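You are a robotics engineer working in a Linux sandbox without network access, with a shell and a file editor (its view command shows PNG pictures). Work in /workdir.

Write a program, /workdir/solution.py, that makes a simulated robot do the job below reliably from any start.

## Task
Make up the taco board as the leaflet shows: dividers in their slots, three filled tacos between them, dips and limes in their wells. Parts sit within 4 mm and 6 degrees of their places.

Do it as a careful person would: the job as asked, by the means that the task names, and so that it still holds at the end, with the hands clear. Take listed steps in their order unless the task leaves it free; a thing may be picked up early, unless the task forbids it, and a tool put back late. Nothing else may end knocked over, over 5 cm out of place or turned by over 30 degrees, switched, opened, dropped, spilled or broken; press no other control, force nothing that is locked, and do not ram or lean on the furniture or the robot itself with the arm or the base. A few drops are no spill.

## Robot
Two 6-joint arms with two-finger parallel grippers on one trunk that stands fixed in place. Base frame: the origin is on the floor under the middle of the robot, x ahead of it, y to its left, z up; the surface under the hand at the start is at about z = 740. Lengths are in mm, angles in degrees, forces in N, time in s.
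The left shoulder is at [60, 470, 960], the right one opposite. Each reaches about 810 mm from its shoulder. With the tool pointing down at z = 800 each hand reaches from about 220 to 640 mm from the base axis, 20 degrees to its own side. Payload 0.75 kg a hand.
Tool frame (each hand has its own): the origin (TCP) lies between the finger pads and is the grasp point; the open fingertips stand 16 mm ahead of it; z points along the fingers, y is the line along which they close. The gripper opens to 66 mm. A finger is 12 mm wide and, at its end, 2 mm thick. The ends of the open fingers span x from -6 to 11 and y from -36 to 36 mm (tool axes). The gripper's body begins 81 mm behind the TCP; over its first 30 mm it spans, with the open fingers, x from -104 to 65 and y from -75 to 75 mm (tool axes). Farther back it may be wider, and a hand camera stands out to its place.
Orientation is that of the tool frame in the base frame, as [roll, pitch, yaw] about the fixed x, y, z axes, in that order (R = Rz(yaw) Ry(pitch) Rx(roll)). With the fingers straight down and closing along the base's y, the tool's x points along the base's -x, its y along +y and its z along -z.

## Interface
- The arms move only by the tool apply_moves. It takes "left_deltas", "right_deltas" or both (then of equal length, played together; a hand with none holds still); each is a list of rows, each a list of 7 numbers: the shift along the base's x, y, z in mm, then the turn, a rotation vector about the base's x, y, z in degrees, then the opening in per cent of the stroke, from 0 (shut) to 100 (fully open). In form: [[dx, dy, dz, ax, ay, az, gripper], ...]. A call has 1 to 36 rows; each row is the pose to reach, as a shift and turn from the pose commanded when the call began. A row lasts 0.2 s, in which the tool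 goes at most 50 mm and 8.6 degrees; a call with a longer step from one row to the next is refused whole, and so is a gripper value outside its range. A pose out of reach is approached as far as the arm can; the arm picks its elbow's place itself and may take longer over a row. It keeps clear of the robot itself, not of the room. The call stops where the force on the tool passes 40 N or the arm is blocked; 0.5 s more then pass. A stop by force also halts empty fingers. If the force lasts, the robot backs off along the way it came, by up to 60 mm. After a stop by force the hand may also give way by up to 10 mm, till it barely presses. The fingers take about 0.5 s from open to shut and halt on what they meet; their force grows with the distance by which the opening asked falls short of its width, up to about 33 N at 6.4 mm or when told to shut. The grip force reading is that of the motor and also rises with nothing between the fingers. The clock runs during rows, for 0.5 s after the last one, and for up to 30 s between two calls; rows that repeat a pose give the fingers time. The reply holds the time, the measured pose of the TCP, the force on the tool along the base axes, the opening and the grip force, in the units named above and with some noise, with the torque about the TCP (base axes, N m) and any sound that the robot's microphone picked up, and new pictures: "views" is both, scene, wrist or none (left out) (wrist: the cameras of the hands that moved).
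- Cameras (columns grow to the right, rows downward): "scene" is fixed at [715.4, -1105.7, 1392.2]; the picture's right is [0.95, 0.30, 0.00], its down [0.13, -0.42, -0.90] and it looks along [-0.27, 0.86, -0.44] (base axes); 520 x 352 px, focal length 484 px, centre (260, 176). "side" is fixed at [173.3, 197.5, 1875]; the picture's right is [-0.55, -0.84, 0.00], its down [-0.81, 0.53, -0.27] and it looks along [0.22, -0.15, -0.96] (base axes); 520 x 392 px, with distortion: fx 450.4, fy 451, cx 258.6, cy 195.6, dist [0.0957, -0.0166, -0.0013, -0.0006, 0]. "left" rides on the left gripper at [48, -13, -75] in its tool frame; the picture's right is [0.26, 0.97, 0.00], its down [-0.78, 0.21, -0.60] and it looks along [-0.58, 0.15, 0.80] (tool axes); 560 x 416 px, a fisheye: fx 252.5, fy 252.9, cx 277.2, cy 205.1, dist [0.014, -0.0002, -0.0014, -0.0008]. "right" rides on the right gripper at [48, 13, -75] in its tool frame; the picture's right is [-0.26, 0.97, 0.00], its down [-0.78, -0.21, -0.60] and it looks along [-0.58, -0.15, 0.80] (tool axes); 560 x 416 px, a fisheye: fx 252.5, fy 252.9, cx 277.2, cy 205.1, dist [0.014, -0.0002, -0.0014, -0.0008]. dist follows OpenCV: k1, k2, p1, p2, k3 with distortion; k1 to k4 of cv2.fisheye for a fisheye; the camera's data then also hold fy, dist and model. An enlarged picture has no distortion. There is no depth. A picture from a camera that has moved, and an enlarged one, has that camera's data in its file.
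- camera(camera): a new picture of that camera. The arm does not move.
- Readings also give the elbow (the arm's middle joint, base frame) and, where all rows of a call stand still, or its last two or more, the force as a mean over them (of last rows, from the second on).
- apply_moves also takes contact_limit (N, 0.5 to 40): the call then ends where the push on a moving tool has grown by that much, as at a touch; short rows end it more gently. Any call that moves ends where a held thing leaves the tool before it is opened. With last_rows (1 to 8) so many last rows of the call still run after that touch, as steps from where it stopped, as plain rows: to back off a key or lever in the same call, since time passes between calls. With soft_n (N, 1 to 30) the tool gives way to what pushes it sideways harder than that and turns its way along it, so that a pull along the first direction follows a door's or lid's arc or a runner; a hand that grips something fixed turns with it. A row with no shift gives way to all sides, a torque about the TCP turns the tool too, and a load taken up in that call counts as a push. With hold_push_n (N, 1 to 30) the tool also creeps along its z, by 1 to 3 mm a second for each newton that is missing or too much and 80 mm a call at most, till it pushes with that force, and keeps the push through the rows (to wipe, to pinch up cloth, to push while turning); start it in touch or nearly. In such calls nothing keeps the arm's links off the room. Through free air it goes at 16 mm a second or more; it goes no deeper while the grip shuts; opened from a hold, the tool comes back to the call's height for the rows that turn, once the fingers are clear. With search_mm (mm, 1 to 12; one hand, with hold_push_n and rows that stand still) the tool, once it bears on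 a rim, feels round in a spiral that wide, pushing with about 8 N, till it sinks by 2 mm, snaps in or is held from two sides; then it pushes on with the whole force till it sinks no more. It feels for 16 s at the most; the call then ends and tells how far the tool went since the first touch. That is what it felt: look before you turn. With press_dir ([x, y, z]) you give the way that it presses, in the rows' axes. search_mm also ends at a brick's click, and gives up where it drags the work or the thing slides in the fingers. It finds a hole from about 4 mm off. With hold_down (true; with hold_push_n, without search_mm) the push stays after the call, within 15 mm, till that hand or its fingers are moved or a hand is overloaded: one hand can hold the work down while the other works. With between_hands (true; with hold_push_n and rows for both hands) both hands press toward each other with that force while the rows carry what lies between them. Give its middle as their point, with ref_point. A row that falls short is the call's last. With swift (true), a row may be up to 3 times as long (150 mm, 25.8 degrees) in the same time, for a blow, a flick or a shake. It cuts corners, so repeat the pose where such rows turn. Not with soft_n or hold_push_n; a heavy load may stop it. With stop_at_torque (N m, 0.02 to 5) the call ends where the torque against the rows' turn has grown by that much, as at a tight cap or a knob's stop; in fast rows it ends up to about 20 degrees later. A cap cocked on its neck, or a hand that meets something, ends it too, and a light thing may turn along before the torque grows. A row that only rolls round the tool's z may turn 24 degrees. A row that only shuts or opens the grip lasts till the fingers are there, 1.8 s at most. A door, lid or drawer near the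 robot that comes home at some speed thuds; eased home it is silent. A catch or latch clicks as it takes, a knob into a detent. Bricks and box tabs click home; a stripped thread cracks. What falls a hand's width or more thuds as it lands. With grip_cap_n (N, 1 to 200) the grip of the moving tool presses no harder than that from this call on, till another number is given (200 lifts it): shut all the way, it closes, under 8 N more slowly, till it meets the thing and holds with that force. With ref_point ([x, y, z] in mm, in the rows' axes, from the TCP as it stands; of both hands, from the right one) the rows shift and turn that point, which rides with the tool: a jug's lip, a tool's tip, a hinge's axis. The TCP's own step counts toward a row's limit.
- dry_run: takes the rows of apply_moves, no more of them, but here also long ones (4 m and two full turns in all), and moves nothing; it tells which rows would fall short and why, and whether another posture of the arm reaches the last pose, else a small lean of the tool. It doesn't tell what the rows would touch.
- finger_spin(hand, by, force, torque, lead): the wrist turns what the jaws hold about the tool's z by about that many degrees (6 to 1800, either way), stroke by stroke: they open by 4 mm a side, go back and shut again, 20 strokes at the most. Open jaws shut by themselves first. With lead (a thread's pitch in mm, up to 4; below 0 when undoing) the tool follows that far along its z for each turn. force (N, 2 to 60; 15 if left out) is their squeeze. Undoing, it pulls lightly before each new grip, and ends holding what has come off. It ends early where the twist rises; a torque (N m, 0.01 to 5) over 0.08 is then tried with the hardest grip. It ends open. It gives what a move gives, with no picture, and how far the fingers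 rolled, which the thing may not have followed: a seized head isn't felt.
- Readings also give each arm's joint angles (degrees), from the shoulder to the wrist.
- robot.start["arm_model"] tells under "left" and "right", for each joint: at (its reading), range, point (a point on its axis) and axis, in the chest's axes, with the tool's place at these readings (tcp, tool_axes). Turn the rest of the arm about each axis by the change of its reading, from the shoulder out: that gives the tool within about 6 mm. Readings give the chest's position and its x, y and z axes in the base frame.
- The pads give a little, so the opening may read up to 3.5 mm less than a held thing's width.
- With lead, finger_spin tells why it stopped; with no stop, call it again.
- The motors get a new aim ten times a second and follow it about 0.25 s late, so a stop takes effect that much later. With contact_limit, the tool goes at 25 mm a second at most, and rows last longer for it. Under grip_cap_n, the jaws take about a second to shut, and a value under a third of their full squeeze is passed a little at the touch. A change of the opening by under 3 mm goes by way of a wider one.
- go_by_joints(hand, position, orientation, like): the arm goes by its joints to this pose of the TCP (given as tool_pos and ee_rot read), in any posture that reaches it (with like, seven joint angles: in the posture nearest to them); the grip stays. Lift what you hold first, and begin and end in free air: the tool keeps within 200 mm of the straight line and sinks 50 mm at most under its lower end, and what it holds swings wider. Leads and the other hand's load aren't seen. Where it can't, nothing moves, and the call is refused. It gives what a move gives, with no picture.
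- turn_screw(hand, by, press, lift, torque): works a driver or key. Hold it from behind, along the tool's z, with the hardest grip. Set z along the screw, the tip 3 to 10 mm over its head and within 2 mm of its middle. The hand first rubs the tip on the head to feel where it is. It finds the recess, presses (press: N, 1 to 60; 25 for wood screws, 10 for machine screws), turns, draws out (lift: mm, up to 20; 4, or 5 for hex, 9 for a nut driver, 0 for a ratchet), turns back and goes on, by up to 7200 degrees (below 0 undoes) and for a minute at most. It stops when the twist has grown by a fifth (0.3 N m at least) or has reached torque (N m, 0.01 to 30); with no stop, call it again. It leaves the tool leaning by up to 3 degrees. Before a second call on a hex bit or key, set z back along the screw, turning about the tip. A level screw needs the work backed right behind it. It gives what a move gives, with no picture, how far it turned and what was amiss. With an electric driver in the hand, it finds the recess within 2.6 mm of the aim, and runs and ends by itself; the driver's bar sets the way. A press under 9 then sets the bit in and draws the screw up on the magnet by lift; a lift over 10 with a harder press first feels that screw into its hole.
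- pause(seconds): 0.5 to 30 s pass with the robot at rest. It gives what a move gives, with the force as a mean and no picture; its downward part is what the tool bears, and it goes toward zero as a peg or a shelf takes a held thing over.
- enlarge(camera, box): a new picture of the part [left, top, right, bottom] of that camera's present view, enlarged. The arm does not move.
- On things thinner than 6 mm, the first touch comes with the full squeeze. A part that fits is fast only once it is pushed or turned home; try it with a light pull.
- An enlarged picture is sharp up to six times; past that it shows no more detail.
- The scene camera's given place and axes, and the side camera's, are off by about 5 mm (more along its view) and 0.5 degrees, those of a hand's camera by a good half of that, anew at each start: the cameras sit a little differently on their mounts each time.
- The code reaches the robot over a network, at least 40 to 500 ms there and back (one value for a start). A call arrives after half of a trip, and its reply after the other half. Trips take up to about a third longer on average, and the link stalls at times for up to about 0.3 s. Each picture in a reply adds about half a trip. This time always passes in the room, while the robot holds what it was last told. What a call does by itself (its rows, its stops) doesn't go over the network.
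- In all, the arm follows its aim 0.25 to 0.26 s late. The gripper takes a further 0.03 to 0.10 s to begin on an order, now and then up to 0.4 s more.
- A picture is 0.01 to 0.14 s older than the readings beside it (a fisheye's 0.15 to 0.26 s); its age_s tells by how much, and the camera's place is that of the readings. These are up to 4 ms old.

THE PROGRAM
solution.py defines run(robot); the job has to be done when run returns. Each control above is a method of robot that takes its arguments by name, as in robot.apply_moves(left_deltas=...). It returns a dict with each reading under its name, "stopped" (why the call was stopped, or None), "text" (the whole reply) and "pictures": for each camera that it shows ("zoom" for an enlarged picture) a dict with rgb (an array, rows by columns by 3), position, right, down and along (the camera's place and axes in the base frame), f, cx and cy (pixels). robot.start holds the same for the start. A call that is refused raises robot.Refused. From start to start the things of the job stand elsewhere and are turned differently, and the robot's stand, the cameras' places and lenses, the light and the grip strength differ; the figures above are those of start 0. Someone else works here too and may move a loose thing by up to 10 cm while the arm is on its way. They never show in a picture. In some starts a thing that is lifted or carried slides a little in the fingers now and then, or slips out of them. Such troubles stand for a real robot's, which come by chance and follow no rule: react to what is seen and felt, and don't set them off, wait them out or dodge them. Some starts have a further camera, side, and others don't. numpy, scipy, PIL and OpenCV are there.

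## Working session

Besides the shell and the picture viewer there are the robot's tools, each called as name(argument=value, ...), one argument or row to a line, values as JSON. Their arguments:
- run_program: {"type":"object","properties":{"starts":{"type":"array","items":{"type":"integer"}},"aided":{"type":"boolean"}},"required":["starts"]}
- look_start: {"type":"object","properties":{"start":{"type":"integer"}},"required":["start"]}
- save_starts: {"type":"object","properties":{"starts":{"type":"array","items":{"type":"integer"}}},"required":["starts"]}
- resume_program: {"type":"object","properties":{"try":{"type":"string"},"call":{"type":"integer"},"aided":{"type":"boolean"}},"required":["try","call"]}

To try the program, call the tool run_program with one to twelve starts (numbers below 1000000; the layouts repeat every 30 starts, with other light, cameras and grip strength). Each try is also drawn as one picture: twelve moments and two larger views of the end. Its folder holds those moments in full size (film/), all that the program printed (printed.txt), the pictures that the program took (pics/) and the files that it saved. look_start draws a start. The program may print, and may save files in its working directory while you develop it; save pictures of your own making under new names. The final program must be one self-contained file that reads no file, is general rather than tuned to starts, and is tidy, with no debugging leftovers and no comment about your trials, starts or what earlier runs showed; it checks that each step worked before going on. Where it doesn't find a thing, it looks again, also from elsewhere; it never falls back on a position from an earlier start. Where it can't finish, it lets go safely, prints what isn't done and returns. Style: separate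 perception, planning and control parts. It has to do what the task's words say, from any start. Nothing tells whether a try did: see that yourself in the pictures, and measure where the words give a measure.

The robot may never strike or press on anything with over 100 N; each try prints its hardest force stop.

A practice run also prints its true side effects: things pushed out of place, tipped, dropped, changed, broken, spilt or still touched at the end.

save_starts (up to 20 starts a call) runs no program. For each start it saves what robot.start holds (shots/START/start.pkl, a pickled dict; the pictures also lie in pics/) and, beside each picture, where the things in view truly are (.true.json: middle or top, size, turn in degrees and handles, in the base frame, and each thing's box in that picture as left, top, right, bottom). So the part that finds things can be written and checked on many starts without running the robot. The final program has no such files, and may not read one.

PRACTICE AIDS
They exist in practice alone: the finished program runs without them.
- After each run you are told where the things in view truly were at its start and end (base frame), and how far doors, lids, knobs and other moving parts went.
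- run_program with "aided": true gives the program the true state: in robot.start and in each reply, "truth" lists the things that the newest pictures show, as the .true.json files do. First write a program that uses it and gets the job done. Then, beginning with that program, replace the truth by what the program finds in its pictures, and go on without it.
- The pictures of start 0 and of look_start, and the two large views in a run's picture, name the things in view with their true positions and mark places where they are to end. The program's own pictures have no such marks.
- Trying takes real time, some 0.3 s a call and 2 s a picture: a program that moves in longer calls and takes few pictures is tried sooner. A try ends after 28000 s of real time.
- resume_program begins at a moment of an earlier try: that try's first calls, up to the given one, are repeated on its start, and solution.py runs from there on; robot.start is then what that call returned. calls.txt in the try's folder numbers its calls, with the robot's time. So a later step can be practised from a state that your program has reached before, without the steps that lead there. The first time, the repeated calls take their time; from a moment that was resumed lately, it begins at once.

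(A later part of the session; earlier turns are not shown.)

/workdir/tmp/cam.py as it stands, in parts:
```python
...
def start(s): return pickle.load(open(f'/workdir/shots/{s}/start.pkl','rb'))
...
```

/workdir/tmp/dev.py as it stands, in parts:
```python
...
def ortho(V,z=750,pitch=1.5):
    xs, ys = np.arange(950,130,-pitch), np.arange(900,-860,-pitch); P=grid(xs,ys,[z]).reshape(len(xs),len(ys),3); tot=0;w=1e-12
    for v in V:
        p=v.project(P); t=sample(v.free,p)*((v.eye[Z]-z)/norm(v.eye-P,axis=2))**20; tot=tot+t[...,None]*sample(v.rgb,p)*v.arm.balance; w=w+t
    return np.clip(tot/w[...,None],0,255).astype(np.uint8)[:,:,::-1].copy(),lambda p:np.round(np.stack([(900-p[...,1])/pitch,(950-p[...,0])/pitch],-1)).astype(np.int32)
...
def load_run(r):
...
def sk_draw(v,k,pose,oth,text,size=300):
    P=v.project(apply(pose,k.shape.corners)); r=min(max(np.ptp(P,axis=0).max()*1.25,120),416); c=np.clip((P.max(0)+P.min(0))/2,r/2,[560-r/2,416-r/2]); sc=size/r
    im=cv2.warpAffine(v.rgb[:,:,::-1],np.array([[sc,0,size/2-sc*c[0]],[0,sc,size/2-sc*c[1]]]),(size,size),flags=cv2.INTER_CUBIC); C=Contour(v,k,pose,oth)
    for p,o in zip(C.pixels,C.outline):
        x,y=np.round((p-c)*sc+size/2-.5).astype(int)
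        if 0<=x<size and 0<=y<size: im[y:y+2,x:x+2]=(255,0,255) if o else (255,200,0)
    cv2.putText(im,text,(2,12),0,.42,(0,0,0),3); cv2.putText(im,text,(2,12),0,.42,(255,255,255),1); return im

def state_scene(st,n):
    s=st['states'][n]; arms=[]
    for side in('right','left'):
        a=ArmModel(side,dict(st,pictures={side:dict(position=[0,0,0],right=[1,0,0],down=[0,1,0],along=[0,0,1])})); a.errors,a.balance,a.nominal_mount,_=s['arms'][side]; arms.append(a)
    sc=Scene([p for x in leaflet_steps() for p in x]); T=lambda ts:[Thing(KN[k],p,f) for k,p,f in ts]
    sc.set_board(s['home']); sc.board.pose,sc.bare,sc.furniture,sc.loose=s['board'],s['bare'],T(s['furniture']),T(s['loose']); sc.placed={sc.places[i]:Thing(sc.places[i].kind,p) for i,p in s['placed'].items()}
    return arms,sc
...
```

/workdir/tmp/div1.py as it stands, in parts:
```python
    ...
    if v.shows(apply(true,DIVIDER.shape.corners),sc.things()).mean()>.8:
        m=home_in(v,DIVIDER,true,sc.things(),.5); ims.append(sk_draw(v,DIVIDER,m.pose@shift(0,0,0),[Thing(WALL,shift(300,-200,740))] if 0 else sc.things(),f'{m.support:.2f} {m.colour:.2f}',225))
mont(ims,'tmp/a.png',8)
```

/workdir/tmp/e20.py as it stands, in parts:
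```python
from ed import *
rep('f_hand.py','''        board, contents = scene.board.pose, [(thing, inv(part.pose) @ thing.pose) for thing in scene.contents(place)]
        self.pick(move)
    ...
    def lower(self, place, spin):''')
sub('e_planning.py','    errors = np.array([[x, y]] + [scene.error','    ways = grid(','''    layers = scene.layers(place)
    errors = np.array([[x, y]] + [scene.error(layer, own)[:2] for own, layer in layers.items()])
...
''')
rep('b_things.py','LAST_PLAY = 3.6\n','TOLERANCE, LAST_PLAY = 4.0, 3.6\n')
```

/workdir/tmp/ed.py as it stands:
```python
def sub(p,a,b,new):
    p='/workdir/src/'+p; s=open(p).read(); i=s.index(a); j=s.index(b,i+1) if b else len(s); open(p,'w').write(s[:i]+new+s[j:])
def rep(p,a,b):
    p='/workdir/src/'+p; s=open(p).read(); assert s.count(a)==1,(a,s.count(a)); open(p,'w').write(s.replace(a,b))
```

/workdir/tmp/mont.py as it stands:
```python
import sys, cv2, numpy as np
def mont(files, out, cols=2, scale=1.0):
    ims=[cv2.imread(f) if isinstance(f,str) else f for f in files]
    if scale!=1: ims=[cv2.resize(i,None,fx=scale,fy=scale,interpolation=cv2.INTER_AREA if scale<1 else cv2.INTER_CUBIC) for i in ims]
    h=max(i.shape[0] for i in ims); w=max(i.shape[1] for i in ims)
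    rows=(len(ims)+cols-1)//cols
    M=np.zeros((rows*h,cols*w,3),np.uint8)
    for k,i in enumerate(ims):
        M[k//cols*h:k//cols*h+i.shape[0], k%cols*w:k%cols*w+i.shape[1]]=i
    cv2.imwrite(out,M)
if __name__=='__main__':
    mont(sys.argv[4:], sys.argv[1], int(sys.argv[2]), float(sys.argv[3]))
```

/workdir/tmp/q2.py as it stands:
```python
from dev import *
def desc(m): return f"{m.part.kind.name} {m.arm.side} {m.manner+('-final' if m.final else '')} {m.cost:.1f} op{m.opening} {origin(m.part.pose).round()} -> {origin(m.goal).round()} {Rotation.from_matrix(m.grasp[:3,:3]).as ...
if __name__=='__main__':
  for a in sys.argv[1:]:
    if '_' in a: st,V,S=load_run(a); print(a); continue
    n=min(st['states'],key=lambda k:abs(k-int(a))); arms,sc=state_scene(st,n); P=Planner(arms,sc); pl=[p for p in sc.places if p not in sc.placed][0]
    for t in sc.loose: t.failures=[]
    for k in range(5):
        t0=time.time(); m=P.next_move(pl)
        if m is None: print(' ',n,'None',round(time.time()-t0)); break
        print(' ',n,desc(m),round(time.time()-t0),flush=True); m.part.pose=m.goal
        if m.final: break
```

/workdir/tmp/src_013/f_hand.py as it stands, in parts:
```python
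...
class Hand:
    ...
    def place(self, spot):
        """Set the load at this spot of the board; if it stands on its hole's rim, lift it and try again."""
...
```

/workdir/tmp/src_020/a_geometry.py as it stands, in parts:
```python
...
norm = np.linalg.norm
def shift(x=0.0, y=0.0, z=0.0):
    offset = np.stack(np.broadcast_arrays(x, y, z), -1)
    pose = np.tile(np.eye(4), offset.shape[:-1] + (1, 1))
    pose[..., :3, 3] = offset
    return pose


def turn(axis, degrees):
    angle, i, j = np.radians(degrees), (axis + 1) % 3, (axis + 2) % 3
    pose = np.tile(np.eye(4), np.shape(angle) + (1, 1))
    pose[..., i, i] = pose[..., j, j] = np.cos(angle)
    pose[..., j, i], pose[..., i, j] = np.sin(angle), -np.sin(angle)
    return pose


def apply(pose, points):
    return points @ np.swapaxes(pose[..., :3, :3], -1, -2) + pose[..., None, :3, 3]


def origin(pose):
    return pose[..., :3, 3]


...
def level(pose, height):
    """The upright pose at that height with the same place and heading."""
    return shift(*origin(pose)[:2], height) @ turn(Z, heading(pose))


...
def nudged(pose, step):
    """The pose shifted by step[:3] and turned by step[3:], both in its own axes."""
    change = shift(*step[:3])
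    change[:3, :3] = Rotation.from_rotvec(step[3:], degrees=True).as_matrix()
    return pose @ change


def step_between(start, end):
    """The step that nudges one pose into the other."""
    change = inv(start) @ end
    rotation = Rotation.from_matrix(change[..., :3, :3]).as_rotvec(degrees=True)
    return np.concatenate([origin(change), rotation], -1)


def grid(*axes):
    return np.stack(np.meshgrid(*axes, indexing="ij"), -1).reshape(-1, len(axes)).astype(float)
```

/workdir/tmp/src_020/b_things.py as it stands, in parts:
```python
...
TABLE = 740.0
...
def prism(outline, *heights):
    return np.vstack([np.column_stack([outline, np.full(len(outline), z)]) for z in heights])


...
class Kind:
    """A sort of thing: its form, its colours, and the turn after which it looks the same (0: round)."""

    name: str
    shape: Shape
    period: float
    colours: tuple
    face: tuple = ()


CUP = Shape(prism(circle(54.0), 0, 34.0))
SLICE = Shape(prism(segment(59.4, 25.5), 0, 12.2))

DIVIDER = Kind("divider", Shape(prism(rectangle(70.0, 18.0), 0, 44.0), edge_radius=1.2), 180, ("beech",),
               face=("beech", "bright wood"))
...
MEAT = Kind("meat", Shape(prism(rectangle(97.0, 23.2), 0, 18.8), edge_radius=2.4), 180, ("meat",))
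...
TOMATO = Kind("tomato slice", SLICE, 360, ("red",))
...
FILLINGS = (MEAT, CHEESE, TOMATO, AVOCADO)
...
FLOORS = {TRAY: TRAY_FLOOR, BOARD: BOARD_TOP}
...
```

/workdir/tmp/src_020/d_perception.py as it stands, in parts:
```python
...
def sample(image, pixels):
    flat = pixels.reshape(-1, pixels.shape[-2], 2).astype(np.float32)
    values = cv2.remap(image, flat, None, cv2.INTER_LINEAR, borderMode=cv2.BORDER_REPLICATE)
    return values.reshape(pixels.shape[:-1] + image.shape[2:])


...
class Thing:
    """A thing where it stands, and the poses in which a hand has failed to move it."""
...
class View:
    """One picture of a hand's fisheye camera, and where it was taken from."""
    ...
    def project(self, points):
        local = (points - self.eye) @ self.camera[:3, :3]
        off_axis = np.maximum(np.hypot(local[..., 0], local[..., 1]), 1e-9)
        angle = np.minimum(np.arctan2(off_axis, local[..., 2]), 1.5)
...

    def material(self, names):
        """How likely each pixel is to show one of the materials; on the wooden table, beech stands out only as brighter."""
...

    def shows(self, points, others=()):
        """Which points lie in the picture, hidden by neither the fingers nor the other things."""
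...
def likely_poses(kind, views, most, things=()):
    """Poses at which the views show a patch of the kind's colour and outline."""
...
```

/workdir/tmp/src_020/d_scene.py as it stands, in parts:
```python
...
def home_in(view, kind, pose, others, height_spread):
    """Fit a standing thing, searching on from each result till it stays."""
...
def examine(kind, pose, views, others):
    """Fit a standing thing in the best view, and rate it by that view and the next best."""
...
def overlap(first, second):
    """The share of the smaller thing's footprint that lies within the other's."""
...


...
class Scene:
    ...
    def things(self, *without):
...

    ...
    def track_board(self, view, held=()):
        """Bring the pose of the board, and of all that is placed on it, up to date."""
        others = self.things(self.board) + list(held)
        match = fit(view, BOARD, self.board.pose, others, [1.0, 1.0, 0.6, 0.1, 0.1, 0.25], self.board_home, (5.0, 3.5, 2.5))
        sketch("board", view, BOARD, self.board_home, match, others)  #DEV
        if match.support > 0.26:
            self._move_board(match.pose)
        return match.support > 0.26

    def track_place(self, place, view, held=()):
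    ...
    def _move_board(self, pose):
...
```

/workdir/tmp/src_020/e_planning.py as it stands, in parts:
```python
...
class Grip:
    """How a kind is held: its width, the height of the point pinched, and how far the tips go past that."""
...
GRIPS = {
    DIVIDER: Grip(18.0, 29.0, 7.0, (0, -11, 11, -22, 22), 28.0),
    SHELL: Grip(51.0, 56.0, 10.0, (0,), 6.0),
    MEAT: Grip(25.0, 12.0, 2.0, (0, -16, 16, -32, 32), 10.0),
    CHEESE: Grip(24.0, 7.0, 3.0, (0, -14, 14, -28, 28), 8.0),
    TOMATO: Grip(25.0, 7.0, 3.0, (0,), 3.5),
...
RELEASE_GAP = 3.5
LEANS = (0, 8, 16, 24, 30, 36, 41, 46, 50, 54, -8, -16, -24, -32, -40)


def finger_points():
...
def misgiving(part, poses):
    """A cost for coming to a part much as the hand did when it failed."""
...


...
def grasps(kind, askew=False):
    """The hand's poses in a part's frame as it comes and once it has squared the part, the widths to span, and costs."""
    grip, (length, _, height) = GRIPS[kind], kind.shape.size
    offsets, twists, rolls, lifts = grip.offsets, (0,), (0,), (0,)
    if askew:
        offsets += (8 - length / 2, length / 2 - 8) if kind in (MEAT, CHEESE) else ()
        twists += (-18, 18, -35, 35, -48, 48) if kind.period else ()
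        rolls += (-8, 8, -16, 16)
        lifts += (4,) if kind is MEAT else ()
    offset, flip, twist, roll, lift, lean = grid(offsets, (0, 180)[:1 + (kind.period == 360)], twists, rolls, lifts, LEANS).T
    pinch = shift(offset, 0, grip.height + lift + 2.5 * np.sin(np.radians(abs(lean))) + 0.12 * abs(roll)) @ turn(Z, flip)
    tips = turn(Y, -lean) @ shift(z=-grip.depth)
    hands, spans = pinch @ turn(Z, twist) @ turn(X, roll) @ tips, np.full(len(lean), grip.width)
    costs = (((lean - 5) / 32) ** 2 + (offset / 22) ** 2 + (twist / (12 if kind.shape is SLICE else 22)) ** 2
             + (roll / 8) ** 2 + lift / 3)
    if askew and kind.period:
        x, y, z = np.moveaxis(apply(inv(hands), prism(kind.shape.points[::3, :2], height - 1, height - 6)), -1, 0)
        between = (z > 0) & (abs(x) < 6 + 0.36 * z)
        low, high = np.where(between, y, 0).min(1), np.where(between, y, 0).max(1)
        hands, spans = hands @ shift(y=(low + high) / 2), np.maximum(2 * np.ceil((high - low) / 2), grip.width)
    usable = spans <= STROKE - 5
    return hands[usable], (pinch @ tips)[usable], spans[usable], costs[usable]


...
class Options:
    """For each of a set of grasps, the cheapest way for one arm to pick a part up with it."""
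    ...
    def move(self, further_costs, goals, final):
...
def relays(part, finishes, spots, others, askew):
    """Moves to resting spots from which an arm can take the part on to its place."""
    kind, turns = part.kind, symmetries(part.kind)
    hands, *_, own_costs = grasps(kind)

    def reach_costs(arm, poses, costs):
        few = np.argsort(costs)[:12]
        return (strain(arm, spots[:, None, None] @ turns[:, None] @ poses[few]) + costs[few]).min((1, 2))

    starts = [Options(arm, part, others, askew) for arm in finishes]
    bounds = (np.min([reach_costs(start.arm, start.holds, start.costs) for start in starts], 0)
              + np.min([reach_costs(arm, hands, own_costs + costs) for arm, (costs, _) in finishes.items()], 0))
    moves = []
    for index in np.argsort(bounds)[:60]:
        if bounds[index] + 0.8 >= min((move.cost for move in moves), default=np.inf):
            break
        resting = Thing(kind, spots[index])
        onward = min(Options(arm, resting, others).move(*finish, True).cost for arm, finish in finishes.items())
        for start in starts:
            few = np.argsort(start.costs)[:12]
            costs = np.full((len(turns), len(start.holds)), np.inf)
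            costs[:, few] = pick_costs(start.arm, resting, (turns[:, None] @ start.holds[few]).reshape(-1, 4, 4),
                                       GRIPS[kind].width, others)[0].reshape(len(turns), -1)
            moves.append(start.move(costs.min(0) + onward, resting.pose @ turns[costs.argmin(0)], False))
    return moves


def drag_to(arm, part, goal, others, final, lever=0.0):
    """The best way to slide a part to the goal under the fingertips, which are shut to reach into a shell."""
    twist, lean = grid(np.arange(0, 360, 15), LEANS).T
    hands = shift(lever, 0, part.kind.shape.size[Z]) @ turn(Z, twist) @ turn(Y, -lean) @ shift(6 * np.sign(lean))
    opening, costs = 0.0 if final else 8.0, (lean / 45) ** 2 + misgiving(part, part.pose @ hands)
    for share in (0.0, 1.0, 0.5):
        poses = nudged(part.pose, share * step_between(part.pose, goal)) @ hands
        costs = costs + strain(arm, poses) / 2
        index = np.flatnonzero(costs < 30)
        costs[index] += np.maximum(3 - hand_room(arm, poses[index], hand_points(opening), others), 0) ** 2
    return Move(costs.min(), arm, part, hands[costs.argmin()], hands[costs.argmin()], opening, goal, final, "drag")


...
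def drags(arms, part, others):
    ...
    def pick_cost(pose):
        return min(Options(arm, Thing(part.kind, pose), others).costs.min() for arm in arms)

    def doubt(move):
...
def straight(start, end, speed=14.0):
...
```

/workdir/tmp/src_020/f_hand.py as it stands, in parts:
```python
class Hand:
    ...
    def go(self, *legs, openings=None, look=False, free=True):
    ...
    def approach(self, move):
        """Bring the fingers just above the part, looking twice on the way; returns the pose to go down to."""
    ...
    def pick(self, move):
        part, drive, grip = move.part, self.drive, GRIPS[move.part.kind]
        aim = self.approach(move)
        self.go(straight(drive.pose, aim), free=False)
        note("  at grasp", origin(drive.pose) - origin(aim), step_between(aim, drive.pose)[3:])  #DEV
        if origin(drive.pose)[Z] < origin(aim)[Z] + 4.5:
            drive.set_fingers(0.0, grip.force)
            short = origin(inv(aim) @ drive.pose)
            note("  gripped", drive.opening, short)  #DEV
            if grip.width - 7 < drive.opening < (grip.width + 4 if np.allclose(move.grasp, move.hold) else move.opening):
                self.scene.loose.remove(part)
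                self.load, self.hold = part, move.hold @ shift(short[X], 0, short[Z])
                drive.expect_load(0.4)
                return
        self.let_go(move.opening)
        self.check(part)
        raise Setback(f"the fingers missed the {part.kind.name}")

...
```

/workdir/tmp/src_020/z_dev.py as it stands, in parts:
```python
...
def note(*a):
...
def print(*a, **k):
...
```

```bash
cd /workdir && sed -n 62,148p src/d_scene.py; grep -n "^def \|^class \|    def " src/d_perception.py | cut -c1-170
```

```text
    if min(sum(view.arm is arm for view in sightings) for arm in arms) < 4 or max(strays) > 5:
        for arm in arms:
            arm.errors = np.zeros(len(ERROR_SPREAD))
        return None
    top = apply(board, grid(np.arange(-100, 101, 10), np.arange(-150, 151, 10), [BOARD_TOP]))
    for arm in arms:
        colours = [sample(view.rgb, view.project(top))[view.shows(top)] for view in sightings if view.arm is arm]
        gains = BOARD_COLOUR / np.median(np.vstack(colours), 0)
        arm.balance = gains / gains.mean()
    return board


def best_views(views, kind, pose, others, most):
    """The views that show most of a thing at this pose, nearest and steepest first."""
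    corners = apply(pose, kind.shape.points[::5])

    def merit(view):
        sight = view.eye - origin(pose)
        return view.shows(corners, others).mean() ** 3 * unit(sight)[Z] ** 2 * 300 / norm(sight)

    merits = {view: merit(view) for view in views}
    ranked = sorted(views, key=merits.get, reverse=True)[:most]
    return [view for view in ranked if merits[view] > max(0.02, 0.25 * merits[ranked[0]])]


def home_in(view, kind, pose, others, height_spread):
    """Fit a standing thing, searching on from each result till it stays."""
    reach, spin = max(8.0, kind.shape.radius / 4), 1.0 if kind.period else 1e-3
    for _ in range(5):
        start = search(view, kind, pose, others, [reach, 7, 0, 0, 0, 7 * bool(kind.period)])
        match = fit(view, kind, start, others, [8, 8, height_spread, 0.1, 0.1, 7 * spin], pose, (5.0, 3.5, 2.5, 2.0))
        if abs(step_between(pose, match.pose)[[X, Y, 5]]).max() < 3.5:
            break
        pose = level(match.pose, origin(pose)[Z])
    return match


def examine(kind, pose, views, others):
    """Fit a standing thing in the best view, and rate it by that view and the next best."""
    views = best_views(views, kind, pose, others, 3)
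    if not views:
        return Match(pose)
    first = home_in(views[0], kind, pose, others, 1.5)
    spread = [2, 2, 1.5, 0.3, 0.3, 1.5 if kind.period else 1e-3]
    matches = [first] + [fit(view, kind, first.pose, others, spread) for view in views[1:]]
    return replace(first, support=np.mean([match.support for match in matches]),
                   colour=np.mean([match.colour for match in matches]))


def overlap(first, second):
    """The share of the smaller thing's footprint that lies within the other's."""
    outlines = [apply(thing.pose, prism(thing.kind.shape.footprint, 0))[:, :2].astype(np.float32)
                for thing in (first, second)]
    return cv2.intersectConvexConvex(*outlines)[0] / min(map(cv2.contourArea, outlines))


def detect(wanted, views, known, least):
    """Parts that stand beside the known things, best first, of each kind as many as are wanted at most."""
    candidates = [(examine(kind, pose, views, known), kind)
                  for kind in set(wanted) for pose in likely_poses(kind, views, 2 * wanted.count(kind) + 7, known)]
    found, wanted = [], list(wanted)
    for match, kind in sorted(candidates, key=lambda candidate: -candidate[0].quality):
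        thing = Thing(kind, grounded(match.pose, known))
        if kind in wanted and match.quality > least:
            if all(overlap(thing, other) < 0.2 for other in known + found if other.kind not in FLOORS):
                wanted.remove(kind)
                found.append(thing)
                note("found", kind.name, origin(thing.pose), heading(thing.pose), match.quality)  #DEV
    return found


def frame_scores(kind, frame, poses, views, margin):
    """How clearly an edge runs, and the kind's colour ends, along a four-sided frame at each pose."""
    sides = np.roll(frame, -1, 0) - frame
    outline = (frame + sides * np.linspace(0.12, 0.88, 5 if margin > 10 else 12)[:, None, None]).reshape(-1, 3)
    inward = np.resize(unit(np.roll(sides, -1, 0)), outline.shape) * margin
    total, weight = 0.0, 0.05
    for view in views:
        material = view.material(kind.colours)
        inner, outer = (view.project(apply(poses, outline + side * inward)) for side in (1, -1))
        trust = sample(view.free, inner) * sample(view.free, outer) * norm(inner - outer, axis=2) ** 2 / margin ** 2
        score = sample(material, inner) - sample(material, outer)
        if margin < 10:
            score += np.tanh(3 * norm(sample(view.tones, inner) - sample(view.tones, outer), axis=2))
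        total, weight = total + trust * score, weight + trust
    return (total / weight).mean(1)

29:def opponent(rgb):
34:def material_tables():
53:def placed_planes(planes, pose):
58:def hits(planes, eye, points, before=1.0):
66:def sample(image, pixels):
73:class Thing:
81:    def middle(self):
85:class View:
90:    def __init__(self, arm, joints, opening, picture):
101:    def refresh(self):
115:    def project(self, points):
122:    def material(self, names):
130:    def shows(self, points, others=()):
143:class Contour:
146:    def __init__(self, view, kind, pose, others):
179:    def likeness(self, view, material, steps):
189:    def contrast(self, within, around):
197:    def edges(self, view, material, reach):
213:class Match:
223:    def quality(self):
227:def search(view, kind, pose, others, span):
239:def fit(view, kind, pose, others, spread, expected=None, reaches=(4.0, 2.5, 2.0)):
263:def floor_heights(points, things):
273:def grounded(pose, things):
277:def coverage(colours, points, views):
287:def bare_table(views, things):
300:def likely_poses(kind, views, most, things=()):
```

```bash
cd /workdir && sed -n '/^def search/,$p' src/d_perception.py
```

```text
def search(view, kind, pose, others, span):
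    """The best pose on a grid of steps within the span along each of the six axes."""
    contour = Contour(view, kind, pose, others)
    if contour.count < 8:
        return pose
    pace = np.sqrt((contour.motion ** 2).sum(1).mean(0))
    counts = np.minimum(np.ceil(np.asarray(span) * pace / 1.5), 9).astype(int)
    steps = grid(*[np.linspace(-limit, limit, 2 * count + 1) for limit, count in zip(span, counts)])
    scores = contour.likeness(view, view.material(kind.colours), steps)
    return nudged(pose, steps[np.argmax(scores - 0.03 * ((steps / np.maximum(span, 1e-9)) ** 2).sum(1))])


def fit(view, kind, pose, others, spread, expected=None, reaches=(4.0, 2.5, 2.0)):
    """Move the pose till its edges lie on the picture's, held near the expected pose by the spread."""
    material = view.material(kind.colours)
    expected = pose if expected is None else expected
    stiffness = np.diag(1 / np.square(spread))
    for reach in reaches:
        contour = Contour(view, kind, pose, others)
        if contour.count < 8:
            return Match(pose)
        places, strengths = contour.edges(view, material, reach)
        motion = np.einsum("ni,nij->nj", contour.across, contour.motion)
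        astray, step, rows = step_between(expected, pose), np.zeros(6), np.arange(contour.count)
        for width in reach * np.array([0.7, 0.5, 0.4]):
            nearness = strengths / (1 + ((places - (motion @ step)[:, None]) / width) ** 2) ** 2
            best = nearness.argmax(1)
            weighted = motion.T * nearness[rows, best] * contour.weights
            step = np.linalg.solve(weighted @ motion + stiffness, weighted @ places[rows, best] - stiffness @ astray)
        pose = nudged(pose, step)
    colour = contour.contrast(material, material)
    if kind is DIVIDER and origin(pose)[Z] < TABLE + TRAY_FLOOR / 2:
        colour = max(colour, 0.35 * contour.contrast(np.minimum(view.material(("beech", "table")), 1), 0 * material))
    return Match(pose, weighted @ motion, contour.share, np.average(nearness.max(1), weights=contour.weights), colour)


def floor_heights(points, things):
    """The height of the table, tray or board beneath each point."""
    heights = np.full(len(points), TABLE)
    for thing in things:
        if thing.kind in FLOORS:
            over = (abs(apply(inv(thing.pose), points)[:, :2]) < thing.kind.shape.size[:2] / 2).all(1)
            heights[over] = TABLE + FLOORS[thing.kind]
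    return heights


def grounded(pose, things):
    return level(pose, floor_heights(origin(pose)[None], things)[0])


def coverage(colours, points, views):
    """How surely the views, the steepest above all, show these colours at the points."""
    total, weight = 0.0, 1e-3
    for view in views:
        pixels = view.project(points)
        trust = sample(view.free, pixels) * unit(view.eye - points)[..., Z] ** 4
        total, weight = total + trust * sample(view.material(colours), pixels), weight + trust
    return (total / weight).astype(np.float32)


def bare_table(views, things):
    """Points between the trays and the board around which the views show nothing but the table and known things."""
    points = grid(np.arange(250, 520, 16), np.arange(-224, 225, 16), [TABLE])
    around = points[:, None] + grid(*[np.arange(-40, 41, 10)] * 2, [0])
    bounds = hull_planes(np.vstack([apply(thing.pose, thing.kind.shape.corners)[:, :2]
                                    for thing in things if thing.kind in FLOORS]))
    within = (points[:, :2] @ bounds[:, :2].T + bounds[:, 2]).max(1) < 0
    explained = coverage(("table",), around, views) > 0.3
    for thing in things:
        explained |= (abs(apply(inv(thing.pose), around)[..., :2]) < thing.kind.shape.size[:2] / 2 + 12).all(2)
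    return points[within & (explained.mean(1) > 0.9) & (floor_heights(points, things) == TABLE)]


def likely_poses(kind, views, most, things=()):
    """Poses at which the views show a patch of the kind's colour and outline."""
    shape = kind.shape
    pitch = max(3.0, shape.radius / 30)
    xs, ys = np.arange(130, 950, pitch), np.arange(-760, 900, pitch)
    points = grid(xs, ys, [shape.size[Z] * (0.6 if kind is SHELL else 1.0)])
    points[:, Z] += floor_heights(points, things)
    plan = coverage(kind.face or kind.colours, points.reshape(len(xs), len(ys), 3), views)
    yaws = np.arange(0, kind.period or 1, np.clip(600 / shape.radius, 4, 15))
    half = int(shape.radius / pitch) + 4
    responses = []
    for yaw in yaws:
        inside = np.zeros((2 * half + 1,) * 2, np.float32)
        outline = shape.footprint @ turn(Z, yaw)[:2, :2].T / pitch + half
        cv2.fillConvexPoly(inside, (outline[:, ::-1] * 16).round().astype(np.int32), 1, shift=4)
        around = cv2.dilate(inside, np.ones((5, 5))) - inside
        responses.append(cv2.filter2D(plan, -1, inside / inside.sum() - around / around.sum()))
    best, best_yaw = np.max(responses, 0), np.argmax(responses, 0)
    poses = []
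    while len(poses) < most and best.max() > 0.08:
        i, j = np.unravel_index(best.argmax(), best.shape)
        poses.append(grounded(shift(xs[i], ys[j]) @ turn(Z, yaws[best_yaw[i, j]]), things))
        cv2.circle(best, (int(j), int(i)), int(0.7 * shape.radius / pitch), 0, -1)
    return poses
```

```bash
cd /workdir && cat > tmp/s35.py <<'EOF'
from dev import *
st,V,S=load_run('020_start35'); n=max(st['states']); arms,sc=state_scene(st,n); A={a.side:a for a in arms}
views=[View(A[V[k]['side']],V[k]['joints'],V[k]['opening'],V[k]['picture']) for k in sorted(V) if 321<=k<=333]
im,pr=ortho(views,pitch=2.0)
for t in sc.things(): cv2.polylines(im,[pr(apply(t.pose,prism(t.kind.shape.footprint,0)))],True,(255,0,255),1)
for p in likely_poses(TOMATO,views,9,sc.things()):
    m=examine(TOMATO,p,views,sc.things()); th=Thing(TOMATO,m.pose); print(origin(p),round(m.quality,2),round(m.support,2),round(m.colour,2),[o.kind.name for o in sc.things() if o.kind not in FLOORS and overlap(th,o)>.2])
cv2.imwrite('tmp/a.png',im)
EOF
python3 tmp/s35.py
```

```text
[ 634. -391.  744.] 0.0 0.0 0.0 ['salsa dip']
[ 310. -301.  740.] 0.41 0.23 0.27 []
[541. 143. 764.] 0.0 0.0 0.0 ['shell', 'meat', 'cheese', 'tomato slice']
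[ 295. -286.  740.] 0.55 0.22 0.48 []
[520. 140. 764.] 0.0 0.0 0.0 ['shell', 'meat', 'cheese', 'tomato slice']
[ 307. -322.  740.] 0.49 0.24 0.37 []
[ 649. -376.  744.] 0.54 0.46 0.12 ['salsa dip']
[ 613. -388.  744.] 0.22 0.25 -0.03 ['salsa dip']
[ 628. -370.  744.] 0.18 0.18 -0.0 ['salsa dip']
```

View /workdir/tmp/a.png

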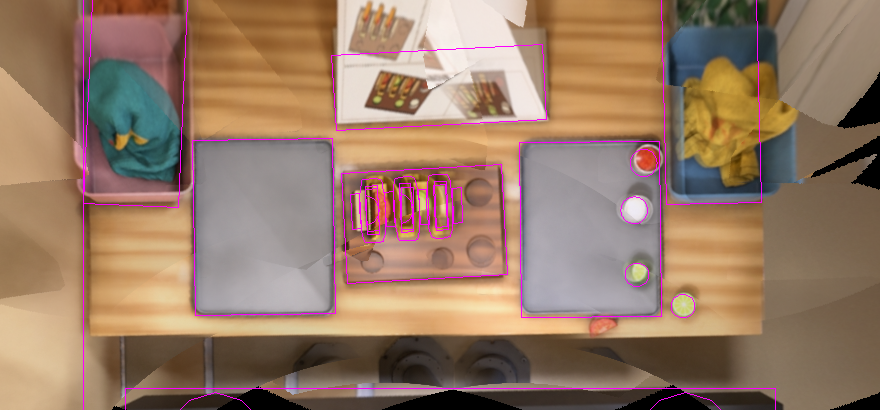

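```bash
cd /workdir && cat >> tmp/s35.py <<'EOF'
views=[View(A[V[k]['side']],V[k]['joints'],V[k]['opening'],V[k]['picture']) for k in sorted(V) if 321<=k<=346 or k<26]
p=shift(298,-304,740)@turn(Z,-90); ims=[];ims2=[]
for v in sorted(views,key=lambda v:-v.shows(apply(p,TOMATO.shape.points)).mean()/norm(v.eye-origin(p)))[:5]:
    m=home_in(v,TOMATO,p,sc.things(),1.5); ims.append(sk_draw(v,TOMATO,m.pose,sc.things(),f'{m.support:.2f} {m.colour:.2f}',200)); print(v.eye,sample(v.rgb,v.project(origin(p)[None]+[0,0,12])),v.arm.balance)
    v.rgb=(np.clip(v.material(TOMATO.colours),0,1)*255).astype(np.uint8)[...,None].repeat(3,2); ims2.append(sk_draw(v,TOMATO,m.pose,sc.things(),'',200))
cv2.imwrite('tmp/a.png',np.vstack([np.hstack(ims),np.hstack(ims2)]))
EOF
python3 tmp/s35.py | tail -5; sed -n 6,52p src/d_perception.py; sed -n 122,129p src/d_perception.py
```

```text
[ 269.58 -395.31 1094.78] [[249 127  89]] [0.98 0.99 1.04]
[ 269.87 -390.25 1098.49] [[215 108  75]] [0.98 0.99 1.04]
[ 280.3  -420.74 1101.87] [[222 116  81]] [0.98 0.99 1.04]
[ 297.74 -124.7  1106.69] [[252 179 142]] [0.98 0.99 1.04]
[ 238.78  -91.64 1093.69] [[247 177 138]] [0.98 0.99 1.04]

# Typical colours of each material, from shaded to glaring, under a light that gives the board its colour.
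SWATCHES = {
    "beech": [(120, 92, 60), (149, 128, 96), (221, 180, 124), (244, 210, 154), (255, 240, 190)],
    "maize": [(100, 72, 15), (132, 88, 14), (142, 105, 31), (188, 150, 56), (225, 185, 65), (236, 216, 112)],
    "meat": [(68, 36, 25), (110, 54, 29), (136, 72, 46), (150, 90, 70), (185, 105, 68)],
    "cheese": [(140, 88, 20), (203, 140, 42), (243, 177, 70), (252, 195, 95), (255, 221, 116), (255, 248, 155),
               (255, 252, 190)],
    "red": [(146, 35, 20), (175, 58, 33), (220, 80, 45), (236, 105, 62), (252, 132, 96)],
    "green": [(45, 72, 15), (70, 130, 35), (107, 142, 51), (180, 208, 85), (212, 224, 122), (236, 245, 165),
              (246, 254, 195)],
    "white": [(164, 151, 136), (185, 180, 178), (230, 216, 199), (220, 228, 240), (254, 252, 244)],
    "walnut": [(60, 38, 25), (94, 65, 49), (142, 93, 62), (146, 104, 78), (130, 102, 90), (185, 130, 95)],
    "grey": [(73, 70, 68), (98, 97, 98), (131, 128, 127), (129, 131, 142), (170, 168, 174)],
    "table": [(133, 102, 70), (151, 109, 66), (189, 147, 96), (194, 159, 116), (220, 172, 115)],
    "plastic": [(45, 75, 100), (70, 110, 145), (110, 150, 195), (185, 125, 135), (135, 85, 90)],
    "dark": [(45, 43, 43), (20, 20, 20)],
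}
BACKGROUNDS = ("walnut", "grey", "table")
OPPONENT = np.array([[1 / 3, 1 / 3, 1 / 3], [1.0, -1.0, 0.0], [0.0, 1.0, -1.0]], np.float32)
COLOUR_SPREAD = np.array([0.25, 0.05, 0.09])


def opponent(rgb):
    """Brightness, redness and yellowness on a logarithmic scale."""
    return np.log(np.asarray(rgb, np.float32) + 15) @ OPPONENT.T


def material_tables():
    """For each material, how likely each cell of the colour cube is to show it."""
    cells = opponent(grid(*[np.arange(3, 256, 6)] * 3)) / COLOUR_SPREAD
    likeness = {name: np.max([(1 + ((cells - swatch) ** 2).sum(1) / 8) ** -5
                              for swatch in opponent(swatches) / COLOUR_SPREAD], 0)
                for name, swatches in SWATCHES.items()}
    rivalry = {name: value * (1.0 if name in BACKGROUNDS else 0.15) for name, value in likeness.items()}
    total = sum(rivalry.values()) + 1e-3
    return {name: (value / (value + total - rivalry[name])).astype(np.float32) for name, value in likeness.items()}


MATERIALS = material_tables()

FINGER_WEDGE = np.array([[side * (7 + 0.25 * z), y, z] for z in (-0.7, 68.0)
                         for y in (0.085 * z, 2.5 + 0.42 * z) for side in (1, -1)])
FINGER_ROOT = np.array([[side * x, y, z] for x, z in ((20, 56), (26, 59), (27.5, 64), (25, 72), (20, 115))
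                        for y in (6, 29) for side in (1, -1)])


    def material(self, names):
        """How likely each pixel is to show one of the materials; on the wooden table, beech stands out only as brighter."""
        likely = sum(MATERIALS.get(name, 0) for name in names)[self.cells]
        if "bright wood" in names:
            excess = self.tones[..., 0] - cv2.blur(self.tones[..., 0], (41, 41))
            likely = np.maximum(likely, MATERIALS["table"][self.cells] * np.clip(6 * excess, 0, 1))
        return likely
```

View /workdir/tmp/a.png

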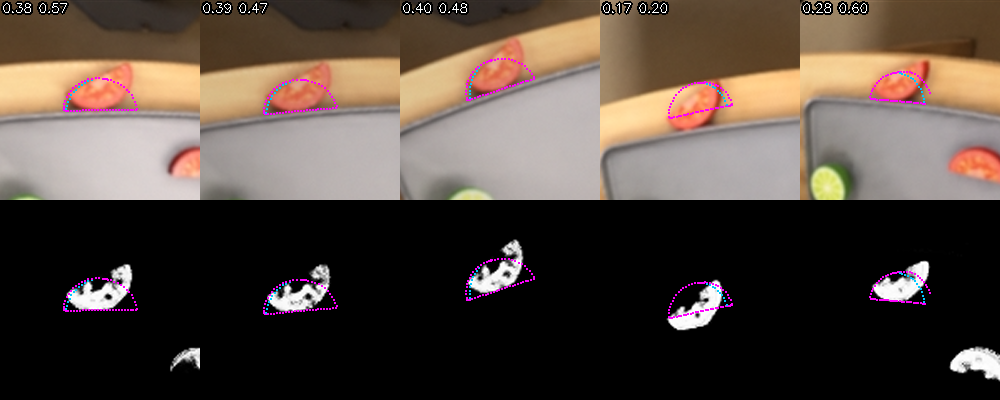

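```bash
cd /workdir && sed -n 72,84p src/d_perception.py; sed -n 212,226p src/d_perception.py; cat > tmp/e21.py <<'EOF'
from ed import *
rep('d_perception.py','(236, 105, 62), (252, 132, 96)],','(236, 105, 62), (252, 132, 96), (253, 160, 120)],')
rep('d_scene.py','''    candidates = [(examine(kind, pose, views, known), kind)
                  for kind in set(wanted) for pose in likely_poses(kind, views, 2 * wanted.count(kind) + 7, known)]
''','''    candidates = [(examine(kind, pose @ turn(Z, flip), views, known), kind) for kind in set(wanted)
                  for pose in likely_poses(kind, views, 2 * wanted.count(kind) + 7, known) for flip in kind.flips]
''')
rep('b_things.py','''    face: tuple = ()
''','''    face: tuple = ()

    @property
    def flips(self):
        """The half turns that make a difference."""
        return (0, 180) if self.period == 360 else (0,)
''')
rep('d_scene.py','''            self._move_board(match.pose)
        return match.support > 0.26''','''            self._move_board(match.pose)
            self.board_home = level(nudged(self.board_home, 0.3 * step_between(self.board_home, match.pose)), TABLE)
        return match.support > 0.26''')
rep('e_planning.py','MEAT: Grip(25.0, 12.0, 2.0,','MEAT: Grip(25.0, 11.0, 6.0,')
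sub('e_planning.py','    grip, (length, _, height) = GRIPS','    pinch = shift','''    grip, height = GRIPS[kind], kind.shape.size[Z]
    twists, rolls, lifts = (0,), (0,), (0, 5) if kind is MEAT else (0,)
    if askew:
        twists += (-18, 18, -35, 35, -48, 48) if kind.period else ()
        rolls += (-8, 8, -16, 16)
        lifts = (3, 8) if kind is MEAT else lifts
    offset, flip, twist, roll, lift, lean = grid(grip.offsets, kind.flips, twists, rolls, lifts, LEANS).T
''')
rep('e_planning.py','+ (roll / 8) ** 2 + lift / 3)','+ (roll / 8) ** 2 + (lift / 5) ** 2)')
sub('e_planning.py','    twist, lean = grid(np.arange(0, 360, 15), LEANS).T','    for share in','''    twist, lean, aside = grid(np.arange(0, 360, 15), [lean for lean in LEANS if lean <= PAD_LEAN], (0, -6, 6)).T
    hands = shift(lever, aside, part.kind.shape.size[Z]) @ turn(Z, twist) @ turn(Y, -lean) @ shift(6 * np.sign(lean))
    opening, costs = 0.0 if final else 8.0, (lean / 45) ** 2 + abs(aside) / 5 + misgiving(part, part.pose @ hands)
''')
rep('e_planning.py','''-24, -32, -40)
''','''-24, -32, -40)
PAD_LEAN = 41  # leaning farther, a fingertip that presses down touches with its slippery flank
''')
rep('e_planning.py','''Options(arm, Thing(part.kind, pose), others).costs.min() for arm in arms)
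''','''Options(arm, Thing(part.kind, pose), others, True).costs.min() for arm in arms)
''')
rep('e_planning.py','''    """Moves to resting spots from which an arm can take the part on to its place."""
''','''    """Moves to resting spots from which an arm can take the part on to its place, rather not at the table's edge."""
''')
rep('e_planning.py','''    bounds = (np.min([reach_costs(start.arm''','''    risks = 1.5 * np.exp((origin(spots)[:, X].min(initial=np.inf) - origin(spots)[:, X]) / 40)
    bounds = (risks + np.min([reach_costs(start.arm''')
rep('e_planning.py','''        onward = min(Options(arm, resting, others).move(*finish, True).cost for arm, finish in finishes.items())
''','''        onward = risks[index] + min(Options(arm, resting, others).move(*finishes[arm], True).cost for arm in finishes)
''')
rep('f_hand.py','''        aim = self.approach(move)
        self.go(straight(drive.pose, aim), free=False)
        note("  at grasp"''','''        aim = self.approach(move)
        self.go(straight(drive.pose, shift(z=-1.5 * (part.kind in FILLINGS)) @ aim), free=False)
        note("  at grasp"''')
EOF
cd tmp && python3 e21.py && cd .. && export OMP_NUM_THREADS=1 && (python3 tmp/q1.py 19 24 0 5 7 > tmp/o1.txt 2>&1 & python3 tmp/q1.py 4 2 54 34 12 > tmp/o2.txt 2>&1; wait; cat tmp/o1.txt tmp/o2.txt | sed 's/^\([0-9]*\) [^|]*|[^|]*|[^|]*|/\1/')
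```

```text
@dataclass(eq=False)
class Thing:
    """A thing where it stands, and the poses in which a hand has failed to move it."""

    kind: Kind
    pose: np.ndarray
    failures: list = field(default_factory=list)

    @property
    def middle(self):
        return apply(self.pose, np.array([[0, 0, self.kind.shape.size[Z] / 2]]))[0]


@dataclass
class Match:
    """A pose found in a view: how firmly (information), on how much of the thing (share), and how well."""

    pose: np.ndarray
    information: np.ndarray = field(default_factory=lambda: np.zeros((6, 6)))
    share: float = 0.0
    support: float = 0.0
    colour: float = 0.0

    @property
    def quality(self):
        return self.support + 0.7 * self.colour


19 r-8 L0 r24 L0 r41d70t r30~ L0 | r16 L16 r16 L16 r16 L16 | L0 L30 r8 L0 | L50 R16 R30 R8 56
24 r8t L8 r30~t L8 r41d190t r8t L16 | L8 r8t L8 r8t L16 | L0 r8t L8 | 157
0 r8 L8 r8 L8 R41(7) | L0 r8t L8 R46 | r16 L0 L8 l30d130t L16 | R50 R16 R16 R36 47
5 r8t L8 r8t L16 r41d120t R41 n8 | r8t L8 r8t L8 R36 | r8t L8 L8 | 186
7 r16 L0 r41 L0 r8~ R16 | L16 r0 L8 R16 | r-24~ L8 r0 L0 r-8d20t R-16 | R30 R0 R8 R8 72
4 r24t L0 L46(7) l45~(15) L8 | L24 r8t L8 r8t L8 | L0 L36 | 14
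2 r16t L8 r24t L8 r41~t(13) L24 n7 | r8t L8 r8t L8 r8t L24 | L0 r8t L8 r0t L24 | r8t L8 R24 R36 R8 55
54 r8t L8 r30~t L8 r44~t(18) L24 | L8 r8t L8 r8t L16 | L0 r8t L8 | 19
34 r16t L0 L46(8) l50~(16) L8 | L24 r8t L8 r8t L8 | L0 r8t L0 | 16
12 r0 L0 r24 L0 l41~ L8 | L41(7) r0 L8 R-40 | L0 r8 L0 r0~ L0 | R46 R8 R30 R0 32
```

```bash
cd /workdir && sed -n '/def slack/,/def sag/p' src/c_arm.py; grep -n "HAND_LENGTH =\|REACH\|LIMITS" src/c_arm.py | head; export OMP_NUM_THREADS=1; (python3 tmp/q2.py 020_start54 157 020_start49 145 > tmp/o1.txt & python3 tmp/q2.py 020_start62 160 020_start34 150 >tmp/o2.txt; wait; cat tmp/o1.txt tmp/o2.txt); grep "move meat" runs/020_start3[45]/log.txt | sed 's/  */ /g; s/runs.020_start//; s/log.txt//' | cut -c1-140 | awk '$7>7'
```

```text
    def slack(self, pose):
        """Degrees left to the nearest joint limit, stretched elbow or straight wrist."""
        joints = self.joints_for(pose)
        low = np.array([-80.0, -40.0, 15.0, -110.0, 10.0, -168.0])
        high = np.array([80.0, 80.5, 163.0, 110.0, 106.0, 168.0])
        return np.minimum(joints - low, high - joints).min(-1)


8:UPPER_ARM, FOREARM, HAND_LENGTH = 305.9, 300.0, 215.7
020_start54
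  156 meat right drag 11.9 op8.0 [ 749. -224.  740.] -> [ 719. -224.  740.] [-105.   -0.  -41.] 6
  156 meat right carry 12.4 op66.0 [ 719. -224.  740.] -> [410.  48. 740.] [-132.    8.  -41.] 9
  156 meat left carry-final 3.1 op39.0 [410.  48. 740.] -> [589. 118. 767.] [ -0.   0. -16.] 1
020_start49
  144 meat right drag 7.5 op8.0 [ 718. -180.  740.] -> [ 683. -240.  740.] [-90.   0. -41.] 20
  144 meat right carry 8.6 op54.0 [ 683. -240.  740.] -> [365. 128. 765.] [-145.    8.  -30.] 23
  144 meat left carry-final 2.6 op39.0 [365. 128. 765.] -> [469.  67. 767.] [-0.  0. -8.] 1
020_start62
  159 meat right carry 13.5 op66.0 [ 734. -241.  740.] -> [378.  16. 740.] [-48.  -8. -41.] 21
  159 meat left carry-final 3.2 op39.0 [378.  16. 740.] -> [564.  76. 767.] [180.   0. -24.] 1
020_start34
  151 meat left carry-final 2.8 op39.0 [511. 102. 764.] -> [545. 181. 767.] [180.   0. -16.] 0
34/:[131 465s] move meat left carry-final 7.06 39.0 [622.4 -38.2 744. ] [543.3 248.4 766.8] [180. 0. -41.] [30.7 -0. 12.1]
34/:[141 498s] move meat left carry 12.39 66.0 [663. 65.8 740. ] [511.1 102.6 764.4] [-132. 0. -46.] [-12.2 -5.3 16.4]
35/:[205 724s] move meat right carry 10.25 56.0 [ 753.4 -285. 740. ] [415.7 67.2 764.2] [-35. -8. -46.] [-1.2 -4.2 13.9]
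```

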